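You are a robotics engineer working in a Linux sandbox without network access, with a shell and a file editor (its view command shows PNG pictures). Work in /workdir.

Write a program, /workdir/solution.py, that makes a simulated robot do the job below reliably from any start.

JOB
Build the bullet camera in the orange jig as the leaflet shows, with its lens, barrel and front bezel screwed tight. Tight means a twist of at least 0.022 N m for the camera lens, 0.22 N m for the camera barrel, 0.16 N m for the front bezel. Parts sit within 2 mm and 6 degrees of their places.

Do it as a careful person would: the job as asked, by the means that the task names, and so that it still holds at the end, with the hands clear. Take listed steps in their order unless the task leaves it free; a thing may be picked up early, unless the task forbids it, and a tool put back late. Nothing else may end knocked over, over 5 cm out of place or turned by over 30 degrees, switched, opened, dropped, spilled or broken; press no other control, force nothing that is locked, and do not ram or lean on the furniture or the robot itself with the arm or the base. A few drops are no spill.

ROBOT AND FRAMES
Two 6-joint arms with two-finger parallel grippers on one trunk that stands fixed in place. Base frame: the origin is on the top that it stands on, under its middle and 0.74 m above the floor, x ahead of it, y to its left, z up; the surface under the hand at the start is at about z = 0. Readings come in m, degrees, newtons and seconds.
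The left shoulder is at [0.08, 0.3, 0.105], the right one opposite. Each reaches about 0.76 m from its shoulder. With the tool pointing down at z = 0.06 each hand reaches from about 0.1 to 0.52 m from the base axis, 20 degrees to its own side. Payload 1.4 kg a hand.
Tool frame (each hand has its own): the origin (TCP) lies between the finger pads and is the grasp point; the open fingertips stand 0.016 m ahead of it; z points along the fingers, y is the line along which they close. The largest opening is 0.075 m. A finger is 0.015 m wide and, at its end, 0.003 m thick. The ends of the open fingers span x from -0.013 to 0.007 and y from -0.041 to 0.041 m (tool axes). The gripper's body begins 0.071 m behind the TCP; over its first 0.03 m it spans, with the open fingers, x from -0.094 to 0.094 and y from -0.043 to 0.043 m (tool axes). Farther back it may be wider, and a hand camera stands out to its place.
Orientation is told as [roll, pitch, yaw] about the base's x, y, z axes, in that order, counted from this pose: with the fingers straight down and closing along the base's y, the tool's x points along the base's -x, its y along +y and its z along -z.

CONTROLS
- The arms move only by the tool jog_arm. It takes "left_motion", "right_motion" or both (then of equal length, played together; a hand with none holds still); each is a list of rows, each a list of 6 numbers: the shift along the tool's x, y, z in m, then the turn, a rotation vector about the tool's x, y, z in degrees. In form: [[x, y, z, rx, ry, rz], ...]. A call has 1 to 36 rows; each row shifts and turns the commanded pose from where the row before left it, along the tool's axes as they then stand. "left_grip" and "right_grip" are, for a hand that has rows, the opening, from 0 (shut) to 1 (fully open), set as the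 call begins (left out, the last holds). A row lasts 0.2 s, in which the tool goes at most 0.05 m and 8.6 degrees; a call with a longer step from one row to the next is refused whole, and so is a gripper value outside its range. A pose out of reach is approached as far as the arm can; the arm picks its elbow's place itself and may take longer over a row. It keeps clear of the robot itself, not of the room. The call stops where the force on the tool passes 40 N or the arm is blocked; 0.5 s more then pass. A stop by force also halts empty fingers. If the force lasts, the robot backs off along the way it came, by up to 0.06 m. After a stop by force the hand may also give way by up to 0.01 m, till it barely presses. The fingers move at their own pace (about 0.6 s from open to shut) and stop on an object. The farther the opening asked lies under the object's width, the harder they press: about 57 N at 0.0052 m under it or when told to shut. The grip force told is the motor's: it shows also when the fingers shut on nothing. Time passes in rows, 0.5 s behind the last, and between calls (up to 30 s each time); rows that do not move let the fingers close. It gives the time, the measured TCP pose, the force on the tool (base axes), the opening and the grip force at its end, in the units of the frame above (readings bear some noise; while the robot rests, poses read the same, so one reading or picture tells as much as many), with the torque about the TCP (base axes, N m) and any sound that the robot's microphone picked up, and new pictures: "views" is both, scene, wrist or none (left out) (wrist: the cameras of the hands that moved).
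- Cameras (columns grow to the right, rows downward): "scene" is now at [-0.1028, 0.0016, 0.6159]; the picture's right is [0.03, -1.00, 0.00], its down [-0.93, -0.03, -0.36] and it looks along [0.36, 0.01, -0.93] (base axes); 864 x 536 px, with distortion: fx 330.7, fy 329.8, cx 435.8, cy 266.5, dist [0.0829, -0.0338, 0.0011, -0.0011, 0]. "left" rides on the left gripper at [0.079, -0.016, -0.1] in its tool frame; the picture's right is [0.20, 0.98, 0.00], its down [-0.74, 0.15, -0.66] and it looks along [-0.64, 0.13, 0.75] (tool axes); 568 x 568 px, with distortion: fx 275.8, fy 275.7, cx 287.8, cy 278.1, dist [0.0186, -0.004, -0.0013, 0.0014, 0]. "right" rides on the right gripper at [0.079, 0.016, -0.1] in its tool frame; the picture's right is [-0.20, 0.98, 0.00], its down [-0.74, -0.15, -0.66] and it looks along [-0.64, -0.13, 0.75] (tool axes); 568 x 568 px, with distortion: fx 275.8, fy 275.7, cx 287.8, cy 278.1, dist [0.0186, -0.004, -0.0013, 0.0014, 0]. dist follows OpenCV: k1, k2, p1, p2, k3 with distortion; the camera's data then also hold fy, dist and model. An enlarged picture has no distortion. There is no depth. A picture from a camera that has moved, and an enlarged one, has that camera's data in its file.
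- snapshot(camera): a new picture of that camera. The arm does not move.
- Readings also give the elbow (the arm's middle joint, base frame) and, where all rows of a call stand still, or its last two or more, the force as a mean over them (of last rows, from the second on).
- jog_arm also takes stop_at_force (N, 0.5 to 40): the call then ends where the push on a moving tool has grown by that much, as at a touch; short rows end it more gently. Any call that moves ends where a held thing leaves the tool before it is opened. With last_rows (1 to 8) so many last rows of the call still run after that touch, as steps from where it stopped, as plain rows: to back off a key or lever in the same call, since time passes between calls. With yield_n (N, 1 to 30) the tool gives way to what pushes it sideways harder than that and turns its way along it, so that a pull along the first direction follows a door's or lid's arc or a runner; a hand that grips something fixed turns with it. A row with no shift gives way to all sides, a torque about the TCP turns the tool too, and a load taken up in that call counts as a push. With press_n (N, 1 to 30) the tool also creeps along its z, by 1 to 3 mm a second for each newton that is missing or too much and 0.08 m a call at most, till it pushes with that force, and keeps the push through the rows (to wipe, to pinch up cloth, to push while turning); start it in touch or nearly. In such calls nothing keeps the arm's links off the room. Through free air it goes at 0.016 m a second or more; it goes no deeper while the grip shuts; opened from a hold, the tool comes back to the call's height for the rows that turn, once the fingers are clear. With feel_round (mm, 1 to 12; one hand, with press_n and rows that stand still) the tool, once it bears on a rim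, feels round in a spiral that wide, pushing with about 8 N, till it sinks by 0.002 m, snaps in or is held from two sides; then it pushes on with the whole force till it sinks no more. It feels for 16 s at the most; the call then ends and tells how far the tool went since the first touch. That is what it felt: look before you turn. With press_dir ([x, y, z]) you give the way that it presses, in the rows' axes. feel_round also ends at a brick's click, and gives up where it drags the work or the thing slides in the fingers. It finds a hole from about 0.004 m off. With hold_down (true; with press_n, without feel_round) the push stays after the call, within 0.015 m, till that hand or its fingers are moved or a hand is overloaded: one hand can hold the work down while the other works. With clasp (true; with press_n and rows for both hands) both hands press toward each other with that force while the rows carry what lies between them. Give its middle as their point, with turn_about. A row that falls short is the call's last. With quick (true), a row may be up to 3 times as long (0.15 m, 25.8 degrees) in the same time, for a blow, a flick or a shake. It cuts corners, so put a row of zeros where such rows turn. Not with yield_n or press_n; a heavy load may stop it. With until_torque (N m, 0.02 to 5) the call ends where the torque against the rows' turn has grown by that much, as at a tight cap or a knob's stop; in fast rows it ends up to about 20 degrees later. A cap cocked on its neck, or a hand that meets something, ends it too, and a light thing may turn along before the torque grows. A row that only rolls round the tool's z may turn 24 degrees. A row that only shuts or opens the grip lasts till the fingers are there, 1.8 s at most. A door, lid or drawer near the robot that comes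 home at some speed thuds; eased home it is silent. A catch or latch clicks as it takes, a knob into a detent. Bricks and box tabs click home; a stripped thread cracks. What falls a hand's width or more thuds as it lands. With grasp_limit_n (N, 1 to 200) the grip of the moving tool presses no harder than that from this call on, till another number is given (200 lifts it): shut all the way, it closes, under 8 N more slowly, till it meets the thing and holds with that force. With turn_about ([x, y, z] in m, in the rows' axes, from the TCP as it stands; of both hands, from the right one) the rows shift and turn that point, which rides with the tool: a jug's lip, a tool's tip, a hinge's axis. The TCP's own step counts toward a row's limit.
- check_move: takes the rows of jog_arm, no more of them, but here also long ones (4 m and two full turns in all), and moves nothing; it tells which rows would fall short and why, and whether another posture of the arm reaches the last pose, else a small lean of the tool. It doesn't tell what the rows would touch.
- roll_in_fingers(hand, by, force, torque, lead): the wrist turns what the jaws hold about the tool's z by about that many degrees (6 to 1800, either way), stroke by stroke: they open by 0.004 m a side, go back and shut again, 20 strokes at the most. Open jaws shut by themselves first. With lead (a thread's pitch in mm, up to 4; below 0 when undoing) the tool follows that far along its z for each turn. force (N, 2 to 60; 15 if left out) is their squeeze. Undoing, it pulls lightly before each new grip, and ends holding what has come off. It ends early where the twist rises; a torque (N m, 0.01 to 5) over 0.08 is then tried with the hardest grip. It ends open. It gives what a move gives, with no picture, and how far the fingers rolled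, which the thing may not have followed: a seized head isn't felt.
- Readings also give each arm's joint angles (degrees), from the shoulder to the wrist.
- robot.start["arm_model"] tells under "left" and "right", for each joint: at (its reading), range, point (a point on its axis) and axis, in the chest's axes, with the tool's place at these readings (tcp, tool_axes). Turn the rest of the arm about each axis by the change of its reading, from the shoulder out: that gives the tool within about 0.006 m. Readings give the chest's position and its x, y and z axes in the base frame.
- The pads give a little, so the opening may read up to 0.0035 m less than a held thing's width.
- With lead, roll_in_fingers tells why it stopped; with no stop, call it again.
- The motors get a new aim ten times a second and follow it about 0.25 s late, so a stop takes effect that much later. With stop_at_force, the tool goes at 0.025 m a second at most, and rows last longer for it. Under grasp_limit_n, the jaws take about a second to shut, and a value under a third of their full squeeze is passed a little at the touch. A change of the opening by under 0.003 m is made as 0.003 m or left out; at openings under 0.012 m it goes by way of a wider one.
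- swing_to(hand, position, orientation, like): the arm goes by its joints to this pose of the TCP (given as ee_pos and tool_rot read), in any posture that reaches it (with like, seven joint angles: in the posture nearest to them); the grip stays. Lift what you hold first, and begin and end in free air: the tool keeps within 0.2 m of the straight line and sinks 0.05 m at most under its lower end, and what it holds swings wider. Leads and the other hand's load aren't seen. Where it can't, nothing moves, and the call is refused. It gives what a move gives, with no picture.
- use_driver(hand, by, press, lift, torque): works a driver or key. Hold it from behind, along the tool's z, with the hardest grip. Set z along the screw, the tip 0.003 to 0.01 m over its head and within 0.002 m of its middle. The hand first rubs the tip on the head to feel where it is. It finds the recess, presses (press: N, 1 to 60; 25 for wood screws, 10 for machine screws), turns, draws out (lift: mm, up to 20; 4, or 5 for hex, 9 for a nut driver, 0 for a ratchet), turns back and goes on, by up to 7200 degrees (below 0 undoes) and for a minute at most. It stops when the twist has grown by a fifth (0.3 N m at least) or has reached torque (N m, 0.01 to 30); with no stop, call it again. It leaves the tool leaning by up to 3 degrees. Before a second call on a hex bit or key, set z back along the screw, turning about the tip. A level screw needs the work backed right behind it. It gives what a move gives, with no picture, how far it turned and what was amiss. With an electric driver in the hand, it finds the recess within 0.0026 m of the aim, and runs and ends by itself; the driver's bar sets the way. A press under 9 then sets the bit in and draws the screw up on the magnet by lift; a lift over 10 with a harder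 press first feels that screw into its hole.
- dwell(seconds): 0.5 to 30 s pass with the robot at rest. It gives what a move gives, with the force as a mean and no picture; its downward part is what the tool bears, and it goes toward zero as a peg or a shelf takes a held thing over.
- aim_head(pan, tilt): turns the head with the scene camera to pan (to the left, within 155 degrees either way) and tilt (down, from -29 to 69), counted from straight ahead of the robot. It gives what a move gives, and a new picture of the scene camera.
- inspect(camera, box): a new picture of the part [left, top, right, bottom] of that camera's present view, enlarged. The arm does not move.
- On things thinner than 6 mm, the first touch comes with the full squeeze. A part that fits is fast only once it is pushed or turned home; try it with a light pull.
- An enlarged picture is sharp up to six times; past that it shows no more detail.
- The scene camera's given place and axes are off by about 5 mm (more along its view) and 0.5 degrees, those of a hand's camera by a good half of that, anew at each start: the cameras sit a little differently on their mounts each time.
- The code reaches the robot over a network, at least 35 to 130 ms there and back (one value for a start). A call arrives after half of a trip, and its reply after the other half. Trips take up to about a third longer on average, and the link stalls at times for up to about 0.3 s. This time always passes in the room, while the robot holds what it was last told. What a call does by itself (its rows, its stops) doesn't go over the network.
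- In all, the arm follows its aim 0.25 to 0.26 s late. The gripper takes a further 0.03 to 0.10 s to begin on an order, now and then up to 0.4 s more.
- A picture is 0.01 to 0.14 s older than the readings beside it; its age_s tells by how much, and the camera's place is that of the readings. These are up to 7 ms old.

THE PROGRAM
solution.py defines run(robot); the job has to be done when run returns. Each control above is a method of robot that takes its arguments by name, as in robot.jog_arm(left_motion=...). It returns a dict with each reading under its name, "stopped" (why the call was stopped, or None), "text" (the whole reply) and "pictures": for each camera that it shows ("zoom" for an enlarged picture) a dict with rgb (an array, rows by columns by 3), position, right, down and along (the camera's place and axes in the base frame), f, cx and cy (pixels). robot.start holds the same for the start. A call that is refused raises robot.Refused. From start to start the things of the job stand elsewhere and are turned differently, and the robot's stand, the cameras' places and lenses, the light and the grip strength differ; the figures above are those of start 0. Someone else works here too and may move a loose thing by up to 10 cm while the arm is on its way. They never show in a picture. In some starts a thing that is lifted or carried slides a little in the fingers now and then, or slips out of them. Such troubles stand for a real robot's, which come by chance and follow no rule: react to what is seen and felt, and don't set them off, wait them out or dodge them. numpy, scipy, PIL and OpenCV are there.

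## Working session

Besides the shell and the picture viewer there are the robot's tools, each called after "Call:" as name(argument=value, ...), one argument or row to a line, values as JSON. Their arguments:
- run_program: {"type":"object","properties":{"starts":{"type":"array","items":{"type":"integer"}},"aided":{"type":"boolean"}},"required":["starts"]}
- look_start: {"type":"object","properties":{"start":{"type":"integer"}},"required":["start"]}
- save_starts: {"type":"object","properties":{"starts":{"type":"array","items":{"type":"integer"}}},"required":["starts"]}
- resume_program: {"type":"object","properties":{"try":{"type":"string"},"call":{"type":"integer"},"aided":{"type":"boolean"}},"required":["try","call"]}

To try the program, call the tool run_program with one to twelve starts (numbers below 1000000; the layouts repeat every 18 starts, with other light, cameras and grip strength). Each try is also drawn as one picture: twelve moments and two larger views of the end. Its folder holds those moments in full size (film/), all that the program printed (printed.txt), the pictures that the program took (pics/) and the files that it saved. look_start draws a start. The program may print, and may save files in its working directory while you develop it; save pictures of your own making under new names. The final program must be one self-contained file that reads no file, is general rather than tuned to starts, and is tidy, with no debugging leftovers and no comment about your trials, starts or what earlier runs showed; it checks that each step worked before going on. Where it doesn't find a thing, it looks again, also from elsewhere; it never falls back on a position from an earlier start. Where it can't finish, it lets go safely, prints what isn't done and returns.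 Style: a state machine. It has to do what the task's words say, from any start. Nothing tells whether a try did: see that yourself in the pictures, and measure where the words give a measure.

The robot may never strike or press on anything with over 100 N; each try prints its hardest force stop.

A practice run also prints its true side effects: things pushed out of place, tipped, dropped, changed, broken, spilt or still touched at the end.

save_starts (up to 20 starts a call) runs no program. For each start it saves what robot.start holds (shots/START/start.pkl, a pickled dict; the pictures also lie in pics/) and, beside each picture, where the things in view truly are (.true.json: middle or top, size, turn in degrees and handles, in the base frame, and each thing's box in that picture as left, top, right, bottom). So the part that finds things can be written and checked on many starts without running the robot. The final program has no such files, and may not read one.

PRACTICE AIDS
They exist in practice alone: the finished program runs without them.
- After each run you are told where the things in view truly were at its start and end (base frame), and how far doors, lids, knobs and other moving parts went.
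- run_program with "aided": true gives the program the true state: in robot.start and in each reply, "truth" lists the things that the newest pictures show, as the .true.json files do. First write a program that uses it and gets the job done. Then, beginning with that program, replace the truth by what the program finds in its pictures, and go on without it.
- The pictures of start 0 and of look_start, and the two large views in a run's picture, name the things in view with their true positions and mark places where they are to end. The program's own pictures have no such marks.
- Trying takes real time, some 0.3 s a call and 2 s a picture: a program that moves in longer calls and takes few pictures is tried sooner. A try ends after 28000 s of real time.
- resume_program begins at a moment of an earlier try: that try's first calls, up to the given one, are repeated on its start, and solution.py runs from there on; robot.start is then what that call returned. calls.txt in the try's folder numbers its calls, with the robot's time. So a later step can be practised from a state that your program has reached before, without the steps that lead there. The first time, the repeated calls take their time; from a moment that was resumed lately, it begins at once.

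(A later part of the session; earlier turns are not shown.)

View /tmp/g0.png

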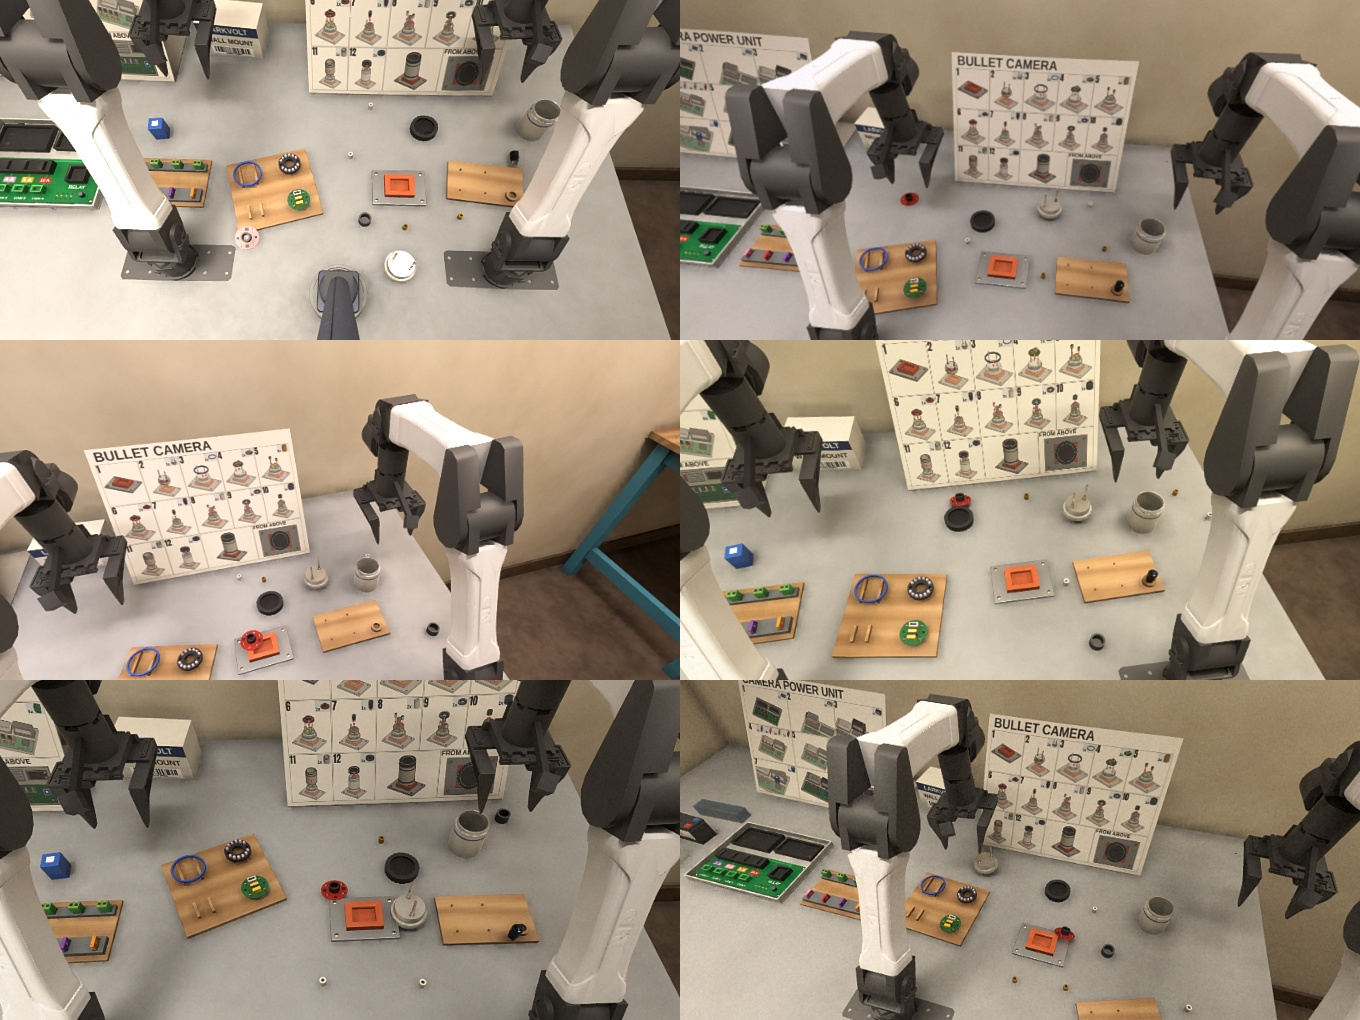

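View /tmp/g1.png

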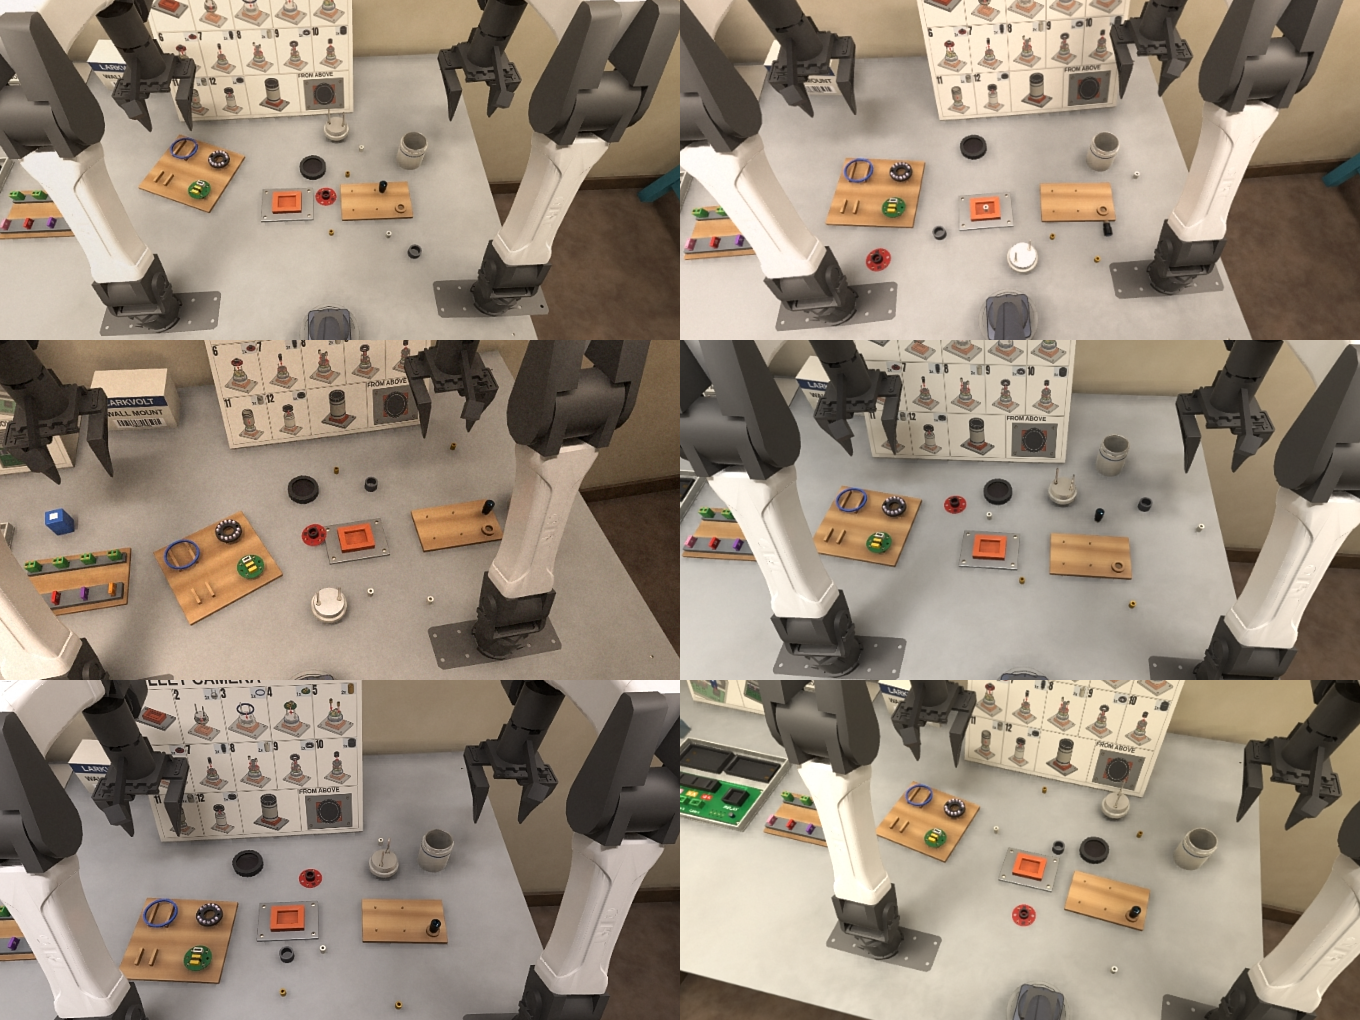

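View /tmp/g2.png

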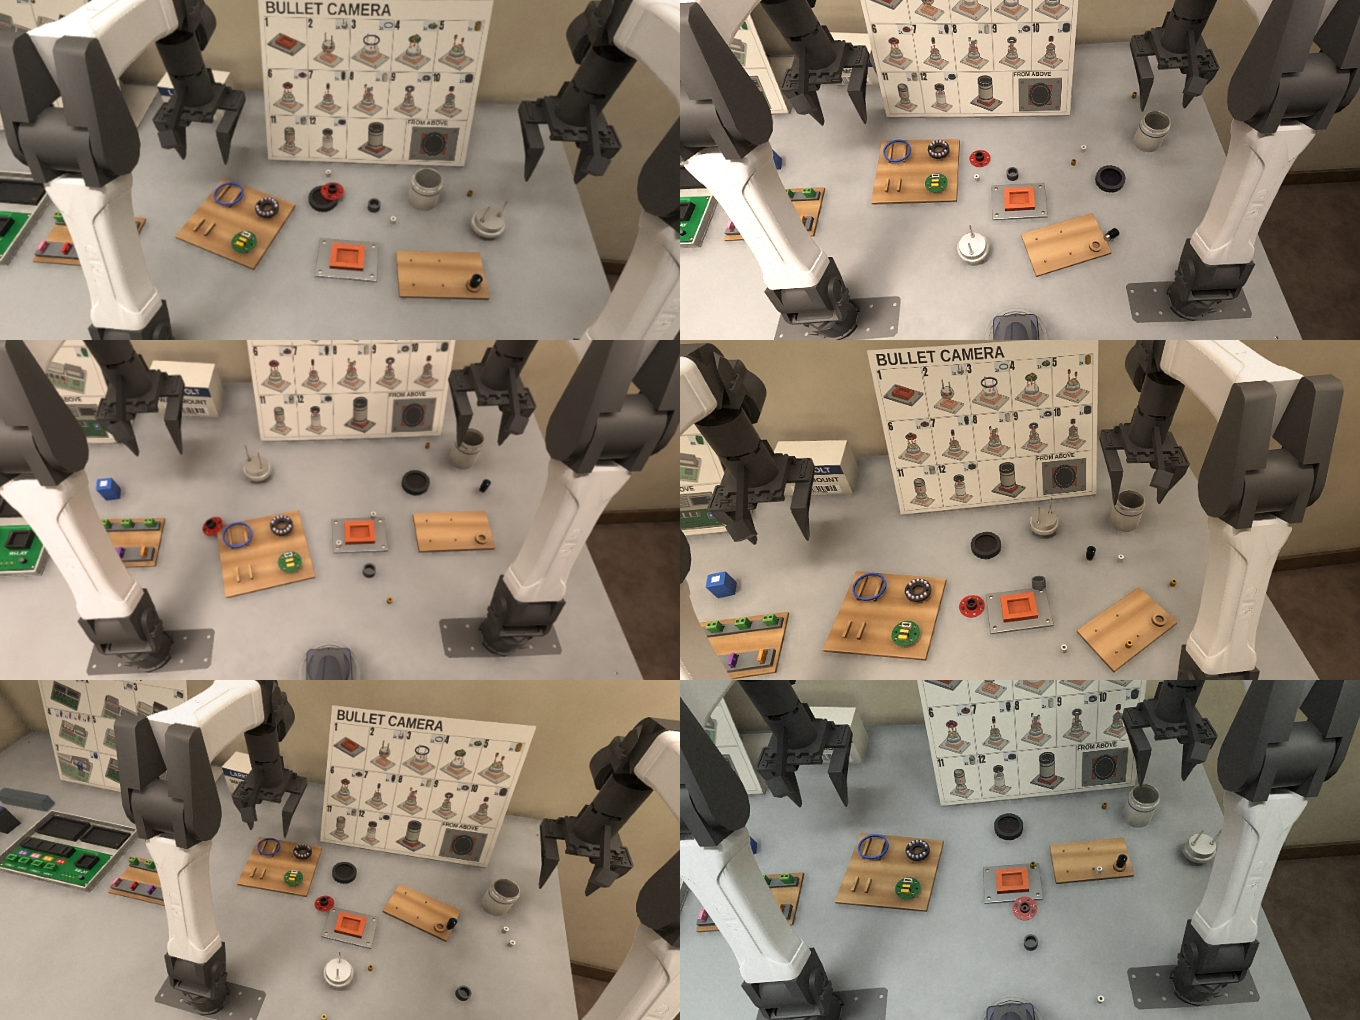

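```bash
cd /workdir; tail -c +4900 runs/002_start0/printed.txt | head -c 400; python3 - <<'EOF'
import json
seen=set()
for s in range(18):
    for c in ('scene','left','right'):
        for t in json.load(open(f'shots/{s}/pics/000_{c}.true.json'))['things']:
            if t['name'] in('leaflet','peg board','ribbed parts board','white stock carton') and (t['name'] not in seen or t['name']=='leaflet'):
                seen.add(t['name']); print(s,c,t)
import pickle
for s in range(18):
    d=pickle.load(open(f'shots/{s}/start.pkl','rb'))
    p=d['pictures']
    print(s,d['head pan, tilt'],d['right_ee_pos'],d['right_tool_rot'],p['scene']['position'],p['scene']['f'],p['right']['f'],p['left']['f'],p['right']['cx'],p['left']['cx'],p['scene']['rgb'].shape,p['right']['rgb'].shape, d['chest position'])
print({k:v for k,v in p['right'].items() if k!='rgb'})
EOF
cat > solution.py <<'EOF'
import numpy as np, pickle, os, sys, time
def run(robot):
    print(os.getcwd(), os.listdir('.'), os.cpu_count(), sys.version)
    t=time.time()
    r=robot.aim_head(pan=0,tilt=40)
    print(time.time()-t)
    for y in (200,260):
      for x in (310,400):
        t=time.time()
        r=robot.inspect(camera='scene',box=[x,y,x+110,y+68])
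        print(r['text'], time.time()-t)
    open('test.txt','w').write('hi')
EOF
```

```text
-0.0031, 1.0, 0.0], [0.0, 0.0, 0.0], [-0.0031, 1.0, 0.0], [-0.0031, 1.0, 0.0], [-1.0, -0.0031, -0.0063], [0.0063, 0.0019, -1.0]], 'slides': [False, False, False, False, False, False, False], 'tcp': [0.3997, -0.2983, 0.0255], 'tool_axes': [[-1.0, 0.004, -0.0063], [0.004, 1.0, 0.0019], [0.0063, 0.0019, -1.0]]}}}
['Refused', '_answer', '_n', 'start']
t: 1.4
left_ee_pos: [0.3984, 0.2979, 0.1303]
left_1 scene {'name': 'ribbed parts board', 'centre': [0.235, 0.304, 0.008], 'size': [0.17, 0.16, 0.016], 'yaw': -74.0, 'tilt': 0, 'foot_top_z': [0.0, 0.016], 'box': [274, 279, 358, 355]}
1 scene {'name': 'peg board', 'centre': [0.278, -0.11, 0.008], 'size': [0.15, 0.09, 0.015], 'yaw': -90.0, 'tilt': 0, 'foot_top_z': [0.0, 0.015], 'box': [474, 296, 550, 343]}
5 scene {'name': 'leaflet', 'centre': [0.628, 0.11, 0.133], 'size': [0.42, 0.193, 0.265], 'yaw': -89.0, 'tilt': 0, 'foot_top_z': [0.0, 0.265], 'box': [400, 72, 604, 236]}
5 left {'name': 'leaflet', 'centre': [0.628, 0.11, 0.133], 'size': [0.42, 0.193, 0.265], 'yaw': -89.0, 'tilt': 0, 'foot_top_z': [0.0, 0.265], 'box': [-3, 228, 274, 569]}
5 right {'name': 'leaflet', 'centre': [0.628, 0.11, 0.133], 'size': [0.42, 0.193, 0.265], 'yaw': -89.0, 'tilt': 0, 'foot_top_z': [0.0, 0.265], 'box': [485, 234, 581, 407]}
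6 scene {'name': 'leaflet', 'centre': [0.626, 0.134, 0.133], 'size': [0.42, 0.193, 0.265], 'yaw': -88.0, 'tilt': 0, 'foot_top_z': [0.0, 0.265], 'box': [230, -10, 454, 164]}
6 left {'name': 'leaflet', 'centre': [0.626, 0.134, 0.133], 'size': [0.42, 0.193, 0.265], 'yaw': -88.0, 'tilt': 0, 'foot_top_z': [0.0, 0.265], 'box': [-3, 257, 304, 569]}
6 right {'name': 'leaflet', 'centre': [0.626, 0.134, 0.133], 'size': [0.42, 0.193, 0.265], 'yaw': -88.0, 'tilt': 0, 'foot_top_z': [0.0, 0.265], 'box': [489, 260, 581, 449]}
7 scene {'name': 'white stock carton', 'centre': [0.618, 0.41, 0.04], 'size': [0.14, 0.08, 0.08], 'yaw': -95.0, 'tilt': 0, 'foot_top_z': [0.0, 0.08], 'box': [183, 80, 262, 135]}
9 scene {'name': 'leaflet', 'centre': [0.599, 0.153, 0.133], 'size': [0.42, 0.193, 0.265], 'yaw': -88.0, 'tilt': 0, 'foot_top_z': [0.0, 0.265], 'box': [271, -7, 500, 163]}
9 left {'name': 'leaflet', 'centre': [0.599, 0.153, 0.133], 'size': [0.42, 0.193, 0.265], 'yaw': -88.0, 'tilt': 0, 'foot_top_z': [0.0, 0.265], 'box': [-3, 201, 324, 569]}
9 right {'name': 'leaflet', 'centre': [0.599, 0.153, 0.133], 'size': [0.42, 0.193, 0.265], 'yaw': -88.0, 'tilt': 0, 'foot_top_z': [0.0, 0.265], 'box': [531, 252, 581, 371]}
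10 scene {'name': 'leaflet', 'centre': [0.581, 0.139, 0.133], 'size': [0.42, 0.193, 0.265], 'yaw': -88.0, 'tilt': 0, 'foot_top_z': [0.0, 0.265], 'box': [233, 18, 463, 203]}
10 left {'name': 'leaflet', 'centre': [0.581, 0.139, 0.133], 'size': [0.42, 0.193, 0.265], 'yaw': -88.0, 'tilt': 0, 'foot_top_z': [0.0, 0.265], 'box': [-3, 222, 317, 569]}
10 right {'name': 'leaflet', 'centre': [0.581, 0.139, 0.133], 'size': [0.42, 0.193, 0.265], 'yaw': -88.0, 'tilt': 0, 'foot_top_z': [0.0, 0.265], 'box': [505, 209, 581, 345]}
11 scene {'name': 'leaflet', 'centre': [0.623, 0.088, 0.133], 'size': [0.42, 0.193, 0.265], 'yaw': -91.0, 'tilt': 0, 'foot_top_z': [0.0, 0.265], 'box': [384, -7, 622, 158]}
11 left {'name': 'leaflet', 'centre': [0.623, 0.088, 0.133], 'size': [0.42, 0.193, 0.265], 'yaw': -91.0, 'tilt': 0, 'foot_top_z': [0.0, 0.265], 'box': [-3, 228, 269, 569]}
11 right {'name': 'leaflet', 'centre': [0.623, 0.088, 0.133], 'size': [0.42, 0.193, 0.265], 'yaw': -91.0, 'tilt': 0, 'foot_top_z': [0.0, 0.265], 'box': [468, 246, 582, 524]}
0 [1.5, 68.8] [0.3998, -0.2984, 0.1305] [0.1, -0.4, -0.2] [-0.1028  0.0016  0.6159] 330.7 275.8 275.8 287.8 287.8 (536, 864, 3) (568, 568, 3) [0.0, -0.0001, 0.1049]
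1 [7.5, 52.7] [0.3982, -0.2978, 0.1309] [0.2, -0.1, 0.1] [-0.0841  0.0099  0.6347] 331.9 275.8 275.8 287.8 287.8 (536, 864, 3) (568, 568, 3) [-0.0001, 0.0001, 0.105]
2 [-16.9, 48.6] [0.3987, -0.2981, 0.1309] [0.0, -0.3, -0.1] [-0.0828 -0.0234  0.6404] 337.5 275.8 275.8 287.8 287.8 (536, 864, 3) (568, 568, 3) [0.0001, 0.0001, 0.105]
3 [-8.0, 57.7] [0.3975, -0.2977, 0.131] [0.2, 0.1, -0.1] [-0.0896 -0.0099  0.6283] 387.1 275.8 275.8 287.8 287.8 (536, 864, 3) (568, 568, 3) [0.0, 0.0, 0.1052]
4 [-3.2, 57.7] [0.3994, -0.2977, 0.1308] [0.1, -0.3, -0.1] [-0.089  -0.004   0.6283] 437.2 275.8 275.8 287.8 287.8 (536, 864, 3) (568, 568, 3) [0.0001, 0.0001, 0.1051]
5 [16.7, 53.5] [0.3993, -0.298, 0.1306] [0.2, -0.3, -0.1] [-0.0866  0.0221  0.6325] 343.7 275.8 275.8 287.8 287.8 (536, 864, 3) (568, 568, 3) [0.0001, -0.0001, 0.105]
6 [-2.6, 63.0] [0.3982, -0.298, 0.1304] [0.1, -0.1, -0.3] [-0.0953 -0.003   0.622 ] 336.0 275.8 275.8 287.8 287.8 (536, 864, 3) (568, 568, 3) [0.0, -0.0001, 0.1052]
7 [-5.0, 65.3] [0.3998, -0.2979, 0.1304] [0.1, -0.4, -0.1] [-0.0984 -0.0054  0.6194] 334.9 275.8 275.8 287.8 287.8 (536, 864, 3) (568, 568, 3) [0.0002, -0.0, 0.1052]
8 [-10.1, 61.2] [0.3982, -0.2981, 0.1309] [0.2, -0.1, -0.1] [-0.0925 -0.012   0.6212] 406.0 275.8 275.8 287.8 287.8 (536, 864, 3) (568, 568, 3) [-0.0001, -0.0001, 0.1051]
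9 [3.7, 61.1] [0.3994, -0.2979, 0.1302] [0.1, -0.4, -0.1] [-0.093   0.0044  0.6242] 375.8 275.8 275.8 287.8 287.8 (536, 864, 3) (568, 568, 3) [0.0001, -0.0, 0.1049]
10 [-2.0, 57.4] [0.3998, -0.2981, 0.1301] [0.1, -0.4, -0.1] [-0.0885 -0.0025  0.6287] 387.3 275.8 275.8 287.8 287.8 (536, 864, 3) (568, 568, 3) [-0.0002, 0.0, 0.105]
11 [14.9, 64.2] [0.3992, -0.298, 0.1306] [0.1, -0.3, -0.1] [-0.0989  0.0163  0.6208] 356.5 275.8 275.8 287.8 287.8 (536, 864, 3) (568, 568, 3) [-0.0, -0.0001, 0.105]
12 [5.8, 54.6] [0.398, -0.2978, 0.1308] [0.1, 0.0, -0.1] [-0.0858  0.0075  0.6322] 391.9 275.8 275.8 287.8 287.8 (536, 864, 3) (568, 568, 3) [0.0002, 0.0001, 0.105]
13 [-3.1, 62.7] [0.3988, -0.2979, 0.1305] [0.1, -0.1, -0.2] [-0.095  -0.0034  0.6223] 355.2 275.8 275.8 287.8 287.8 (536, 864, 3) (568, 568, 3) [-0.0001, -0.0, 0.105]
14 [-2.1, 63.6] [0.3979, -0.2977, 0.1309] [0.2, 0.0, -0.2] [-0.0961 -0.0024  0.6214] 356.7 275.8 275.8 287.8 287.8 (536, 864, 3) (568, 568, 3) [0.0, 0.0, 0.1049]
15 [-8.9, 53.5] [0.3985, -0.2987, 0.1306] [0.2, -0.2, 0.5] [-0.0852 -0.0117  0.6336] 410.5 275.8 275.8 287.8 287.8 (536, 864, 3) (568, 568, 3) [-0.0, -0.0001, 0.105]
16 [15.4, 56.0] [0.3992, -0.2983, 0.1304] [0.2, -0.4, -0.1] [-0.0896  0.0194  0.6304] 329.1 275.8 275.8 287.8 287.8 (536, 864, 3) (568, 568, 3) [0.0, -0.0, 0.105]
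17 [-4.2, 62.2] [0.3996, -0.2979, 0.1301] [0.2, -0.4, -0.3] [-0.0921 -0.0049  0.6182] 383.3 275.8 275.8 287.8 287.8 (536, 864, 3) (568, 568, 3) [-0.0, -0.0001, 0.105]
{'position': array([ 0.3202, -0.2815,  0.2296]), 'right': array([0.2083, 0.978 , 0.0043]), 'down': array([ 0.7325, -0.1589,  0.6621]), 'along': array([ 0.6482, -0.1348, -0.7494]), 'f': 275.8, 'cx': 287.8, 'cy': 278.1, 'fy': 275.7, 'dist': array([ 0.0186, -0.004 , -0.0013,  0.0014,  0.    ]), 'model': 'radial', 'age_s': 0.024}
```

Call:
run_program(
  starts=[10],
  aided=true,
)

```text
start 10: the program ran to its end; ended at 2 s after 5 calls; force stops 0; side effects: none; picture: runs/003_start10/film.png
truly, at the start (base frame, m): tail cap middle [0.389, -0.106, 0.039], turned -26.0 degrees; sealing ring middle [0.296, 0.307, 0.018], turned -96.0 degrees; power board middle [0.204, 0.228, 0.021], turned -96.0 degrees; sensor board middle [0.375, 0.039, 0.007], turned -68.0 degrees; diode ring middle [0.287, 0.219, 0.019], turned -96.0 degrees; lens hood middle [0.207, 0.08, 0.009], turned 81.0 degrees; brass spacer middle [0.111, -0.101, 0.006], turned 99.0 degrees; nylon spacer middle [0.214, 0.018, 0.007], turned -37.0 degrees; brass spacer middle [0.14, 0.084, 0.006], turned -100.0 degrees; nylon spacer middle [0.457, -0.108, 0.007], turned 22.0 degrees; camera lens middle [0.241, -0.179, 0.024], turned 87.0 degrees; camera barrel middle [0.407, -0.207, 0.033], turned 78.0 degrees; front bezel middle [0.413, 0.163, 0.007], turned -17.0 degrees; ribbed parts board middle [0.25, 0.268, 0.008], turned -96.0 degrees; leaflet middle [0.581, 0.139, 0.133], turned -88.0 degrees; peg board middle [0.268, -0.13, 0.008], turned -93.0 degrees
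truly, at the end (base frame, m): tail cap middle [0.389, -0.106, 0.039], turned -26.0 degrees; sealing ring middle [0.296, 0.307, 0.018], turned -96.0 degrees; power board middle [0.204, 0.228, 0.021], turned -96.0 degrees; sensor board middle [0.375, 0.039, 0.007], turned -68.0 degrees; diode ring middle [0.287, 0.219, 0.019], turned -96.0 degrees; lens hood middle [0.207, 0.08, 0.009], turned 81.0 degrees; brass spacer middle [0.111, -0.101, 0.006], turned 99.0 degrees; nylon spacer middle [0.214, 0.018, 0.007], turned -37.0 degrees; brass spacer middle [0.14, 0.084, 0.006], turned -100.0 degrees; nylon spacer middle [0.457, -0.108, 0.007], turned 22.0 degrees; camera lens middle [0.241, -0.179, 0.024], turned 87.0 degrees; camera barrel middle [0.407, -0.207, 0.033], turned 78.0 degrees; front bezel middle [0.413, 0.163, 0.007], turned -17.0 degrees; ribbed parts board middle [0.25, 0.268, 0.008], turned -96.0 degrees; leaflet middle [0.581, 0.139, 0.133], turned -88.0 degrees; peg board middle [0.268, -0.13, 0.008], turned -93.0 degrees
/workdir/runs/003_start10 ['.link', 'solution.py', 'printed.txt', 'pics'] 2 3.13.15 (main, Aug  5 2026, 12:25:43) [GCC 15.3.0]
2.1988420486450195
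7.90 times; it has an f, cx and cy of its own 1.0522475242614746
7.87 times; it has an f, cx and cy of its own 0.9082474708557129
7.90 times; it has an f, cx and cy of its own 0.9673807621002197
7.87 times; it has an f, cx and cy of its own 0.9000287055969238
```

```bash
cd /workdir; cat > mont.py <<'EOF'
import sys,cv2,numpy as np
# usage: mont.py cols width files...
cols=int(sys.argv[1]); w=int(sys.argv[2]); fs=sys.argv[3:]
ims=[cv2.imread(f) for f in fs]
ims=[cv2.resize(i,(w,int(i.shape[0]*w/i.shape[1])),interpolation=cv2.INTER_AREA if w<i.shape[1] else cv2.INTER_CUBIC) for i in ims]
h=max(i.shape[0] for i in ims)
ims=[cv2.copyMakeBorder(i,0,h-i.shape[0],0,0,cv2.BORDER_CONSTANT) for i in ims]
for i,f in zip(ims,fs): cv2.putText(i,f.split('/')[-1][:-4][:30],(3,14),0,0.45,(0,255,255),1)
while len(ims)%cols: ims.append(np.zeros_like(ims[0]))
cv2.imwrite('/tmp/m.png',np.vstack([np.hstack(ims[i:i+cols]) for i in range(0,len(ims),cols)]))
EOF
python3 mont.py 2 700 runs/003_start10/pics/00[2-5]_zoom.png
```

```text
(no output)
```

View /tmp/m.png

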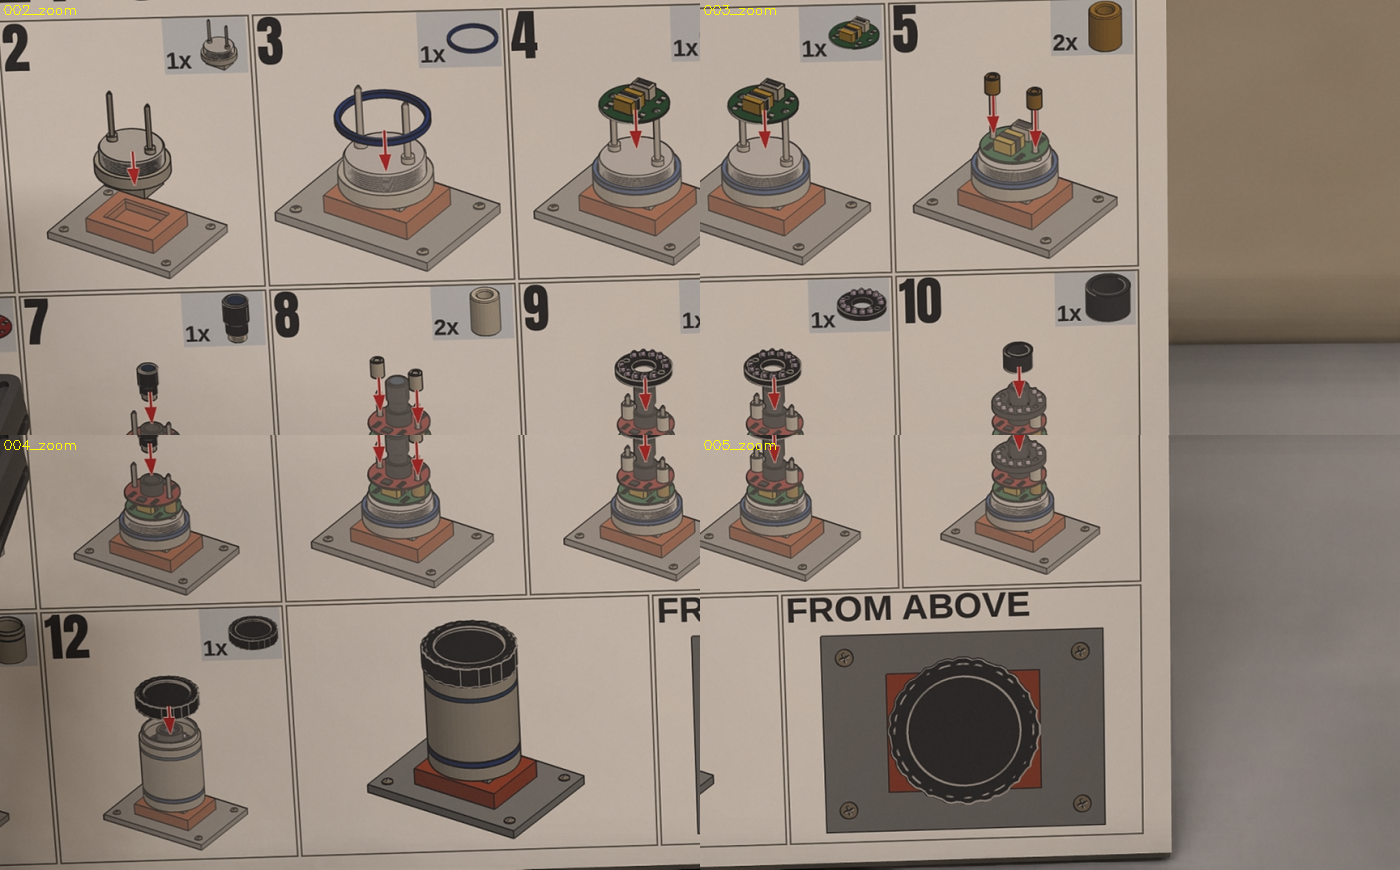

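```bash
cd /workdir; mkdir -p dev; cat > dev/lib0.py <<'EOF'
import numpy as np, time, pickle, cv2
from scipy.spatial.transform import Rotation as Rot
np.set_printoptions(precision=4,suppress=True,linewidth=200)
R0=np.diag([-1.,1,-1])
def rpy2R(rpy): return Rot.from_euler('xyz',rpy,degrees=True).as_matrix()@R0
def R2rpy(R): return Rot.from_matrix(R@R0).as_euler('xyz',degrees=True)
def rv(v): return Rot.from_rotvec(v).as_matrix()
def logR(R): return Rot.from_matrix(R).as_rotvec()
def proj(pic,P):
    P=np.atleast_2d(P)-pic['position']
    x=P@pic['right']/(P@pic['along']); y=P@pic['down']/(P@pic['along'])
    if 'dist' in pic:
        k1,k2,p1,p2,k3=pic['dist']; r2=x*x+y*y; q=1+k1*r2+k2*r2*r2
        x,y=x*q+2*p1*x*y+p2*(r2+2*x*x), y*q+p1*(r2+2*y*y)+2*p2*x*y
    return np.c_[pic['cx']+pic['f']*x,pic['cy']+pic.get('fy',pic['f'])*y]
class Bot:
    def __init__(s,robot):
        s.r=robot; s.last=robot.start; s.log=[]
        s.cmd={h:s.pose(h) for h in('left','right')}
    def pose(s,h): return np.array(s.last[h+'_ee_pos']),rpy2R(s.last[h+'_tool_rot'])
    def call(s,name,**k):
        t=time.time()
        r=getattr(s.r,name)(**k)
        if 'left_ee_pos' in r: s.last=r
        s.log.append((name,k,{a:(b if a!='pictures' else {c:{e:f for e,f in d.items() if e!='rgb'} for c,d in b.items()}) for a,b in r.items()},time.time()-t))
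        return r
    def move(s,h,p,R,step=0.03,astep=8,grip=None,hold=0,**k):
        p0,Ra=s.cmd[h]; p=np.array(p,float)
        w=logR(Ra.T@R); n=int(max(1,np.ceil(np.linalg.norm(p-p0)/step),np.ceil(np.degrees(np.linalg.norm(w))/astep)))
        rows=[list((Ra@rv(w*i/n)).T@(p-p0)/n)+list(np.degrees(w)/n) for i in range(n)]+[[0]*6]*hold
        if grip is not None: k[h+'_grip']=grip
        for i in range(0,len(rows),36):
            r=s.call('jog_arm',**{h+'_motion':[[float(x) for x in q] for q in rows[i:i+36]]},**k)
        s.cmd[h]=(p,R)
        q,Q=s.pose(h)
        print(h,'cmd',p,R2rpy(R).round(1),'err mm',((q-p)*1000).round(1),'deg',np.degrees(logR(Q@R.T)).round(1),'F',r[h+'_ft_force'],'w',r[h+'_width'],r['stopped'],'t',r['t'],'%.1f'%s.log[-1][3])
        return r
    def save(s): pickle.dump(s.log,open('log.pkl','wb'))
    def zoom(s,h,P,size=95,pic=None):
        if pic is None:
            p,R=s.pose(h); g=1 if h=='right' else -1
            pic=dict(position=p+R@[0.079,0.016*g,-0.1],right=R@[-.2*g,.98,0],down=R@[-.74,-.15*g,-.66],along=R@[-.64,-.13*g,.75],f=275.8,cx=287.8,cy=278.1)
        u,v=proj(pic,P)[0]
        return s.call('inspect',camera=h,box=[int(u-size/2),int(v-size/2),int(u+size/2),int(v+size/2)])
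EOF
cat > solution.py <<'EOF'
import sys; sys.path.insert(0,'/workdir/dev')
from lib0 import *
def run(robot):
    b=Bot(robot)
    T=robot.start['truth']
    get=lambda n:np.array([t for t in T if t['name']==n][0]['centre'])
    R=rpy2R([0,0,0])
    for h,n,size,P in [('right','tail cap',170,None),('right','camera barrel',170,None),('right','camera lens',95,None),('right','nylon spacer',95,None),('right','jig',220,[.27,.075,.02]),('left','sensor board',110,None),('left','front bezel',130,None),('left','sealing ring',140,None),('left','diode ring',110,None),('left','power board',110,None),('left','lens hood',95,None)]:
        P=get(n) if P is None else np.array(P)
        if n=='sensor board': b.move('right',[.35,-.3,.15],R)
        b.move(h,[*b.cmd[h][0][:2],0.13],R)
        b.move(h,[P[0],P[1],0.13],R)
        r=b.move(h,[P[0],P[1],max(2*P[2]+0.03,0.06)],R,views='wrist')
        r=b.zoom(h,P,size)
        print(n,r['text'],r.keys(),r['pictures']['zoom']['rgb'].shape)
    print(b.last['text'])
    print(r['truth'])
    b.save()
EOF
```

```text
(no output)
```

Call:
run_program(
  starts=[10],
  aided=true,
)

```text
start 10: the program ran to its end; ended at 47 s after 45 calls; force stops 0; side effects: none; picture: runs/004_start10/film.png
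truly, at the start (base frame, m): tail cap middle [0.389, -0.106, 0.039], turned -26.0 degrees; sealing ring middle [0.296, 0.307, 0.018], turned -96.0 degrees; power board middle [0.204, 0.228, 0.021], turned -96.0 degrees; sensor board middle [0.375, 0.039, 0.007], turned -68.0 degrees; diode ring middle [0.287, 0.219, 0.019], turned -96.0 degrees; lens hood middle [0.207, 0.08, 0.009], turned 81.0 degrees; brass spacer middle [0.111, -0.101, 0.006], turned 99.0 degrees; nylon spacer middle [0.214, 0.018, 0.007], turned -37.0 degrees; brass spacer middle [0.14, 0.084, 0.006], turned -100.0 degrees; nylon spacer middle [0.457, -0.108, 0.007], turned 22.0 degrees; camera lens middle [0.241, -0.179, 0.024], turned 87.0 degrees; camera barrel middle [0.407, -0.207, 0.033], turned 78.0 degrees; front bezel middle [0.413, 0.163, 0.007], turned -17.0 degrees; ribbed parts board middle [0.25, 0.268, 0.008], turned -96.0 degrees; leaflet middle [0.581, 0.139, 0.133], turned -88.0 degrees; peg board middle [0.268, -0.13, 0.008], turned -93.0 degrees
truly, at the end (base frame, m): tail cap middle [0.389, -0.106, 0.039], turned -26.0 degrees; sealing ring middle [0.296, 0.307, 0.018], turned -96.0 degrees; power board middle [0.204, 0.228, 0.021], turned -96.0 degrees; sensor board middle [0.375, 0.039, 0.007], turned -68.0 degrees; diode ring middle [0.287, 0.219, 0.019], turned -96.0 degrees; lens hood middle [0.207, 0.08, 0.009], turned 81.0 degrees; brass spacer middle [0.111, -0.101, 0.006], turned 99.0 degrees; nylon spacer middle [0.214, 0.018, 0.007], turned -37.0 degrees; brass spacer middle [0.14, 0.084, 0.006], turned -100.0 degrees; nylon spacer middle [0.457, -0.108, 0.007], turned 22.0 degrees; camera lens middle [0.241, -0.179, 0.024], turned 87.0 degrees; camera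 barrel middle [0.407, -0.207, 0.033], turned 78.0 degrees; front bezel middle [0.413, 0.163, 0.007], turned -17.0 degrees; ribbed parts board middle [0.25, 0.268, 0.008], turned -96.0 degrees; peg board middle [0.268, -0.13, 0.008], turned -93.0 degrees; leaflet middle [0.581, 0.139, 0.133], turned -88.0 degrees
]
right_elbow: [0.1189, -0.3039, 0.3661]
left joints allow a turn about the tool's z of: [170.0, -70.0]
chest position: [-0.0002, 0.0, 0.105]
chest axes: [[1.0, 0.0, 0.0], [0.0, 1.0, 0.0], [0.0, 0.0, 1.0]]
head pan, tilt: [-2.0, 57.4]
[{'name': 'tail cap', 'centre': [0.389, -0.106, 0.039], 'size': [0.058, 0.058, 0.077], 'yaw': -26.0, 'tilt': 0, 'foot_top_z': [0.0, 0.077]}, {'name': 'sealing ring', 'centre': [0.296, 0.307, 0.018], 'size': [0.058, 0.058, 0.004], 'yaw': -96.0, 'tilt': 0, 'foot_top_z': [0.016, 0.02]}, {'name': 'power board', 'centre': [0.204, 0.228, 0.021], 'size': [0.046, 0.046, 0.011], 'yaw': -96.0, 'tilt': 0, 'foot_top_z': [0.016, 0.027]}, {'name': 'sensor board', 'centre': [0.375, 0.039, 0.007], 'size': [0.046, 0.046, 0.014], 'yaw': -68.0, 'tilt': 0, 'foot_top_z': [0.0, 0.014]}, {'name': 'diode ring', 'centre': [0.287, 0.219, 0.019], 'size': [0.046, 0.046, 0.006], 'yaw': -96.0, 'tilt': 0, 'foot_top_z': [0.016, 0.022]}, {'name': 'lens hood', 'centre': [0.207, 0.08, 0.009], 'size': [0.025, 0.025, 0.017], 'yaw': 81.0, 'tilt': 0, 'foot_top_z': [0.0, 0.017]}, {'name': 'brass spacer', 'centre': [0.111, -0.101, 0.006], 'size': [0.01, 0.01, 0.012], 'yaw': 99.0, 'tilt': 0, 'foot_top_z': [0.0, 0.012]}, {'name': 'nylon spacer', 'centre': [0.214, 0.018, 0.007], 'size': [0.01, 0.01, 0.014], 'yaw': -37.0, 'tilt': 0, 'foot_top_z': [0.0, 0.014]}, {'name': 'brass spacer', 'centre': [0.14, 0.084, 0.006], 'size': [0.01, 0.01, 0.012], 'yaw': -100.0, 'tilt': 0, 'foot_top_z':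 [0.0, 0.012]}, {'name': 'nylon spacer', 'centre': [0.457, -0.108, 0.007], 'size': [0.01, 0.01, 0.014], 'yaw': 22.0, 'tilt': 0, 'foot_top_z': [0.0, 0.014]}, {'name': 'camera lens', 'centre': [0.241, -0.179, 0.024], 'size': [0.017, 0.017, 0.03], 'yaw': 87.0, 'tilt': 0, 'foot_top_z': [0.009, 0.039]}, {'name': 'camera barrel', 'centre': [0.407, -0.207, 0.033], 'size': [0.058, 0.058, 0.065], 'yaw': 78.0, 'tilt': 0, 'foot_top_z': [0.0, 0.065]}, {'name': 'front bezel', 'centre': [0.413, 0.163, 0.007], 'size': [0.06, 0.06, 0.014], 'yaw': -17.0, 'tilt': 0, 'foot_top_z': [0.0, 0.014]}, {'name': 'ribbed parts board', 'centre': [0.25, 0.268, 0.008], 'size': [0.17, 0.16, 0.016], 'yaw': -96.0, 'tilt': 0, 'foot_top_z': [0.0, 0.016]}, {'name': 'peg board', 'centre': [0.268, -0.13, 0.008], 'size': [0.15, 0.09, 0.015], 'yaw': -93.0, 'tilt': 0, 'foot_top_z': [0.0, 0.015]}, {'name': 'leaflet', 'centre': [0.581, 0.139, 0.133], 'size': [0.42, 0.193, 0.265], 'yaw': -88.0, 'tilt': 0, 'foot_top_z': [0.0, 0.265]}]
```

```bash
cd /workdir; grep -v dict_keys runs/004_start10/printed.txt | head -33 | cut -c1-200; python3 mont.py 4 380 runs/004_start10/pics/*_zoom.png runs/004_start10/pics/003_right.png; ls runs/004_start10/pics | head -12; grep dict_keys runs/004_start10/printed.txt | head -3
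```

```text
right cmd [ 0.3998 -0.2981  0.13  ] [0. 0. 0.] err mm [0.2 0.  0.2] deg [ 0.1 -0.  -0.1] F [-4.0, 0.0, -1.9] w 0.075 None t 0.8 0.5
right cmd [ 0.389 -0.106  0.13 ] [0. 0. 0.] err mm [10.8  5.7 -0.3] deg [ 1.6 -2.7  0. ] F [-7.2, -4.8, -5.1] w 0.075 None t 2.9 1.1
right cmd [ 0.389 -0.106  0.108] [0. 0. 0.] err mm [ 0.4 -0.7 -0.4] deg [ 0.2  0.2 -0. ] F [-6.4, -3.4, -2.0] w 0.075 None t 3.8 1.5
right cmd [ 0.389 -0.106  0.13 ] [0. 0. 0.] err mm [12.1  5.3 -3.8] deg [ 1.4 -2.3  0. ] F [-7.4, -3.8, -3.7] w 0.075 None t 4.7 0.4
right cmd [ 0.407 -0.207  0.13 ] [0. 0. 0.] err mm [ 2.3  0.  -1.4] deg [ 0.1 -0.  -0.1] F [2.5, 1.1, 1.3] w 0.075 None t 6.2 0.7
right cmd [ 0.407 -0.207  0.096] [0. 0. 0.] err mm [0.5 0.  0.2] deg [0.  0.3 0. ] F [5.3, 1.1, 2.0] w 0.075 None t 7.2 2.0
right cmd [ 0.407 -0.207  0.13 ] [0. 0. 0.] err mm [ 0.7 -0.4  0.1] deg [ 0.   0.  -0.1] F [-4.9, -1.3, -2.8] w 0.075 None t 8.3 0.6
right cmd [ 0.241 -0.179  0.13 ] [0. 0. 0.] err mm [-1.6  1.4  0.3] deg [-0.   0.4  0.1] F [3.7, 1.4, 2.1] w 0.075 None t 10.2 0.9
right cmd [ 0.241 -0.179  0.078] [0. 0. 0.] err mm [-0.8  3.2  1.1] deg [ 0.2  0.2 -0. ] F [-0.6, 0.4, 2.2] w 0.075 None t 11.2 1.7
right cmd [ 0.241 -0.179  0.13 ] [0. 0. 0.] err mm [-0.6  1.   0.2] deg [ 0.1  0.3 -0.1] F [-0.3, 0.4, -3.1] w 0.075 None t 12.3 1.0
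right cmd [0.214 0.018 0.13 ] [0. 0. 0.] err mm [-3.3 -2.8  2.4] deg [0.2 0.4 0.1] F [-3.9, -5.8, -2.9] w 0.075 None t 14.3 1.1
right cmd [0.214 0.018 0.06 ] [0. 0. 0.] err mm [-3.3  1.   1.3] deg [ 0.2  0.4 -0. ] F [1.3, 2.5, 1.1] w 0.075 None t 15.5 1.7
right cmd [0.214 0.018 0.13 ] [0. 0. 0.] err mm [-3.9 -0.7 -0.5] deg [-0.   0.5  0.1] F [-0.6, -3.7, -2.6] w 0.075 None t 16.8 0.6
right cmd [0.27  0.075 0.13 ] [0. 0. 0.] err mm [-19.4 -16.5   1.1] deg [ 1.8 -1.  -0.1] F [-3.7, -5.1, -3.4] w 0.075 None t 18.0 1.3
right cmd [0.27  0.075 0.07 ] [0. 0. 0.] err mm [-23.4 -22.5   3.2] deg [ 0.4 -0.  -0.1] F [4.0, 7.0, 0.2] w 0.075 None t 19.0 1.6
right cmd [ 0.35 -0.3   0.15] [0. 0. 0.] err mm [-23.2 -22.4  -2.4] deg [-0.  -0.4 -0.1] F [-0.3, 0.7, 0.3] w 0.075 None t 22.6 1.8
left cmd [0.3991 0.2976 0.13  ] [0. 0. 0.] err mm [0.1 0.3 0.2] deg [-0.2 -0.4  0.1] F [-3.3, -0.3, -0.9] w 0.075 None t 23.4 1.2
left cmd [0.375 0.039 0.13 ] [0. 0. 0.] err mm [ 0.1 38.   1. ] deg [-0.6 -0.2 -0.1] F [-4.7, 2.9, -2.0] w 0.075 None t 25.6 1.2
left cmd [0.375 0.039 0.06 ] [0. 0. 0.] err mm [ 2.  35.6  1.4] deg [-0.6 -0.1 -0. ] F [2.3, -1.9, 1.3] w 0.075 None t 26.8 1.8
left cmd [0.375 0.039 0.13 ] [0. 0. 0.] err mm [ 2.6 36.9 -1.1] deg [-0.6 -0.1  0.1] F [-3.6, 2.8, -2.5] w 0.075 None t 28.1 0.6
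left cmd [0.413 0.163 0.13 ] [0. 0. 0.] err mm [ 0.  38.5 -1.9] deg [-0.3 -0.1  0.2] F [-4.4, 0.4, -2.0] w 0.075 None t 29.7 1.5
left cmd [0.413 0.163 0.06 ] [0. 0. 0.] err mm [ 2.9 39.6 -1.1] deg [-0.3 -0.3  0.2] F [5.3, -1.4, 0.7] w 0.075 None t 30.9 1.6
left cmd [0.413 0.163 0.13 ] [0. 0. 0.] err mm [ 1.5 39.7 -0.9] deg [-0.3 -0.4  0.2] F [-6.1, 1.3, -3.1] w 0.075 None t 32.2 0.7
left cmd [0.296 0.307 0.13 ] [0. 0. 0.] err mm [ 1.8 38.8 -1.8] deg [0.1 0.  0.2] F [4.6, 0.4, 1.5] w 0.075 None t 34.3 1.2
left cmd [0.296 0.307 0.066] [0. 0. 0.] err mm [ 3.6 38.8  0.3] deg [ 0.2 -0.3  0. ] F [0.5, 0.6, 2.3] w 0.075 None t 35.5 2.4
left cmd [0.296 0.307 0.13 ] [0. 0. 0.] err mm [ 1.7 38.5 -2.6] deg [ 0.2 -0.1  0.2] F [-2.1, -2.0, -2.6] w 0.075 None t 36.9 0.7
left cmd [0.287 0.219 0.13 ] [0. 0. 0.] err mm [ 0.3 38.8 -2.2] deg [-0.1 -0.2 -0. ] F [4.1, -0.3, 1.2] w 0.075 None t 38.0 0.7
left cmd [0.287 0.219 0.068] [0. 0. 0.] err mm [ 1.  38.8 -1. ] deg [-0.2 -0.3 -0. ] F [2.8, -1.3, 0.9] w 0.075 None t 39.2 1.8
left cmd [0.287 0.219 0.13 ] [0. 0. 0.] err mm [ 3.1 37.8  0. ] deg [-0.2 -0.3 -0. ] F [-3.7, 1.2, -2.0] w 0.075 None t 40.6 1.1
left cmd [0.204 0.228 0.13 ] [0. 0. 0.] err mm [ 3.2 39.   1.1] deg [-0.2 -0.3 -0.1] F [2.8, -0.4, 2.5] w 0.075 None t 41.8 0.7
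left cmd [0.204 0.228 0.072] [0. 0. 0.] err mm [ 3.8 40.2  2.7] deg [-0.2 -0.3  0.1] F [0.5, -0.6, 1.7] w 0.075 None t 42.8 1.6
left cmd [0.204 0.228 0.13 ] [0. 0. 0.] err mm [ 2.8 40.2 -1.8] deg [-0.2 -0.2 -0. ] F [-1.9, -0.1, -2.6] w 0.075 None t 43.9 0.6
left cmd [0.207 0.08  0.13 ] [0. 0. 0.] err mm [ 2.  39.4 -3. ] deg [-0.4  0.   0. ] F [-4.1, 3.5, -1.7] w 0.075 None t 45.5 0.9
000_left.json
000_left.png
000_right.json
000_right.png
000_scene.json
000_scene.png
003_right.json
003_right.png
004_zoom.json
004_zoom.png
008_right.json
008_right.png
tail cap 3.35 times; it has an f, cx and cy of its own dict_keys(['stopped', 'text', '3.35 times; it has an f, cx and cy of its own', 'truth', 'pictures']) (568, 568, 3)
camera barrel 3.35 times; it has an f, cx and cy of its own dict_keys(['stopped', 'text', '3.35 times; it has an f, cx and cy of its own', 'truth', 'pictures']) (568, 568, 3)
camera lens 5.98 times; it has an f, cx and cy of its own dict_keys(['stopped', 'text', '5.98 times; it has an f, cx and cy of its own', 'truth', 'pictures']) (568, 568, 3)
```

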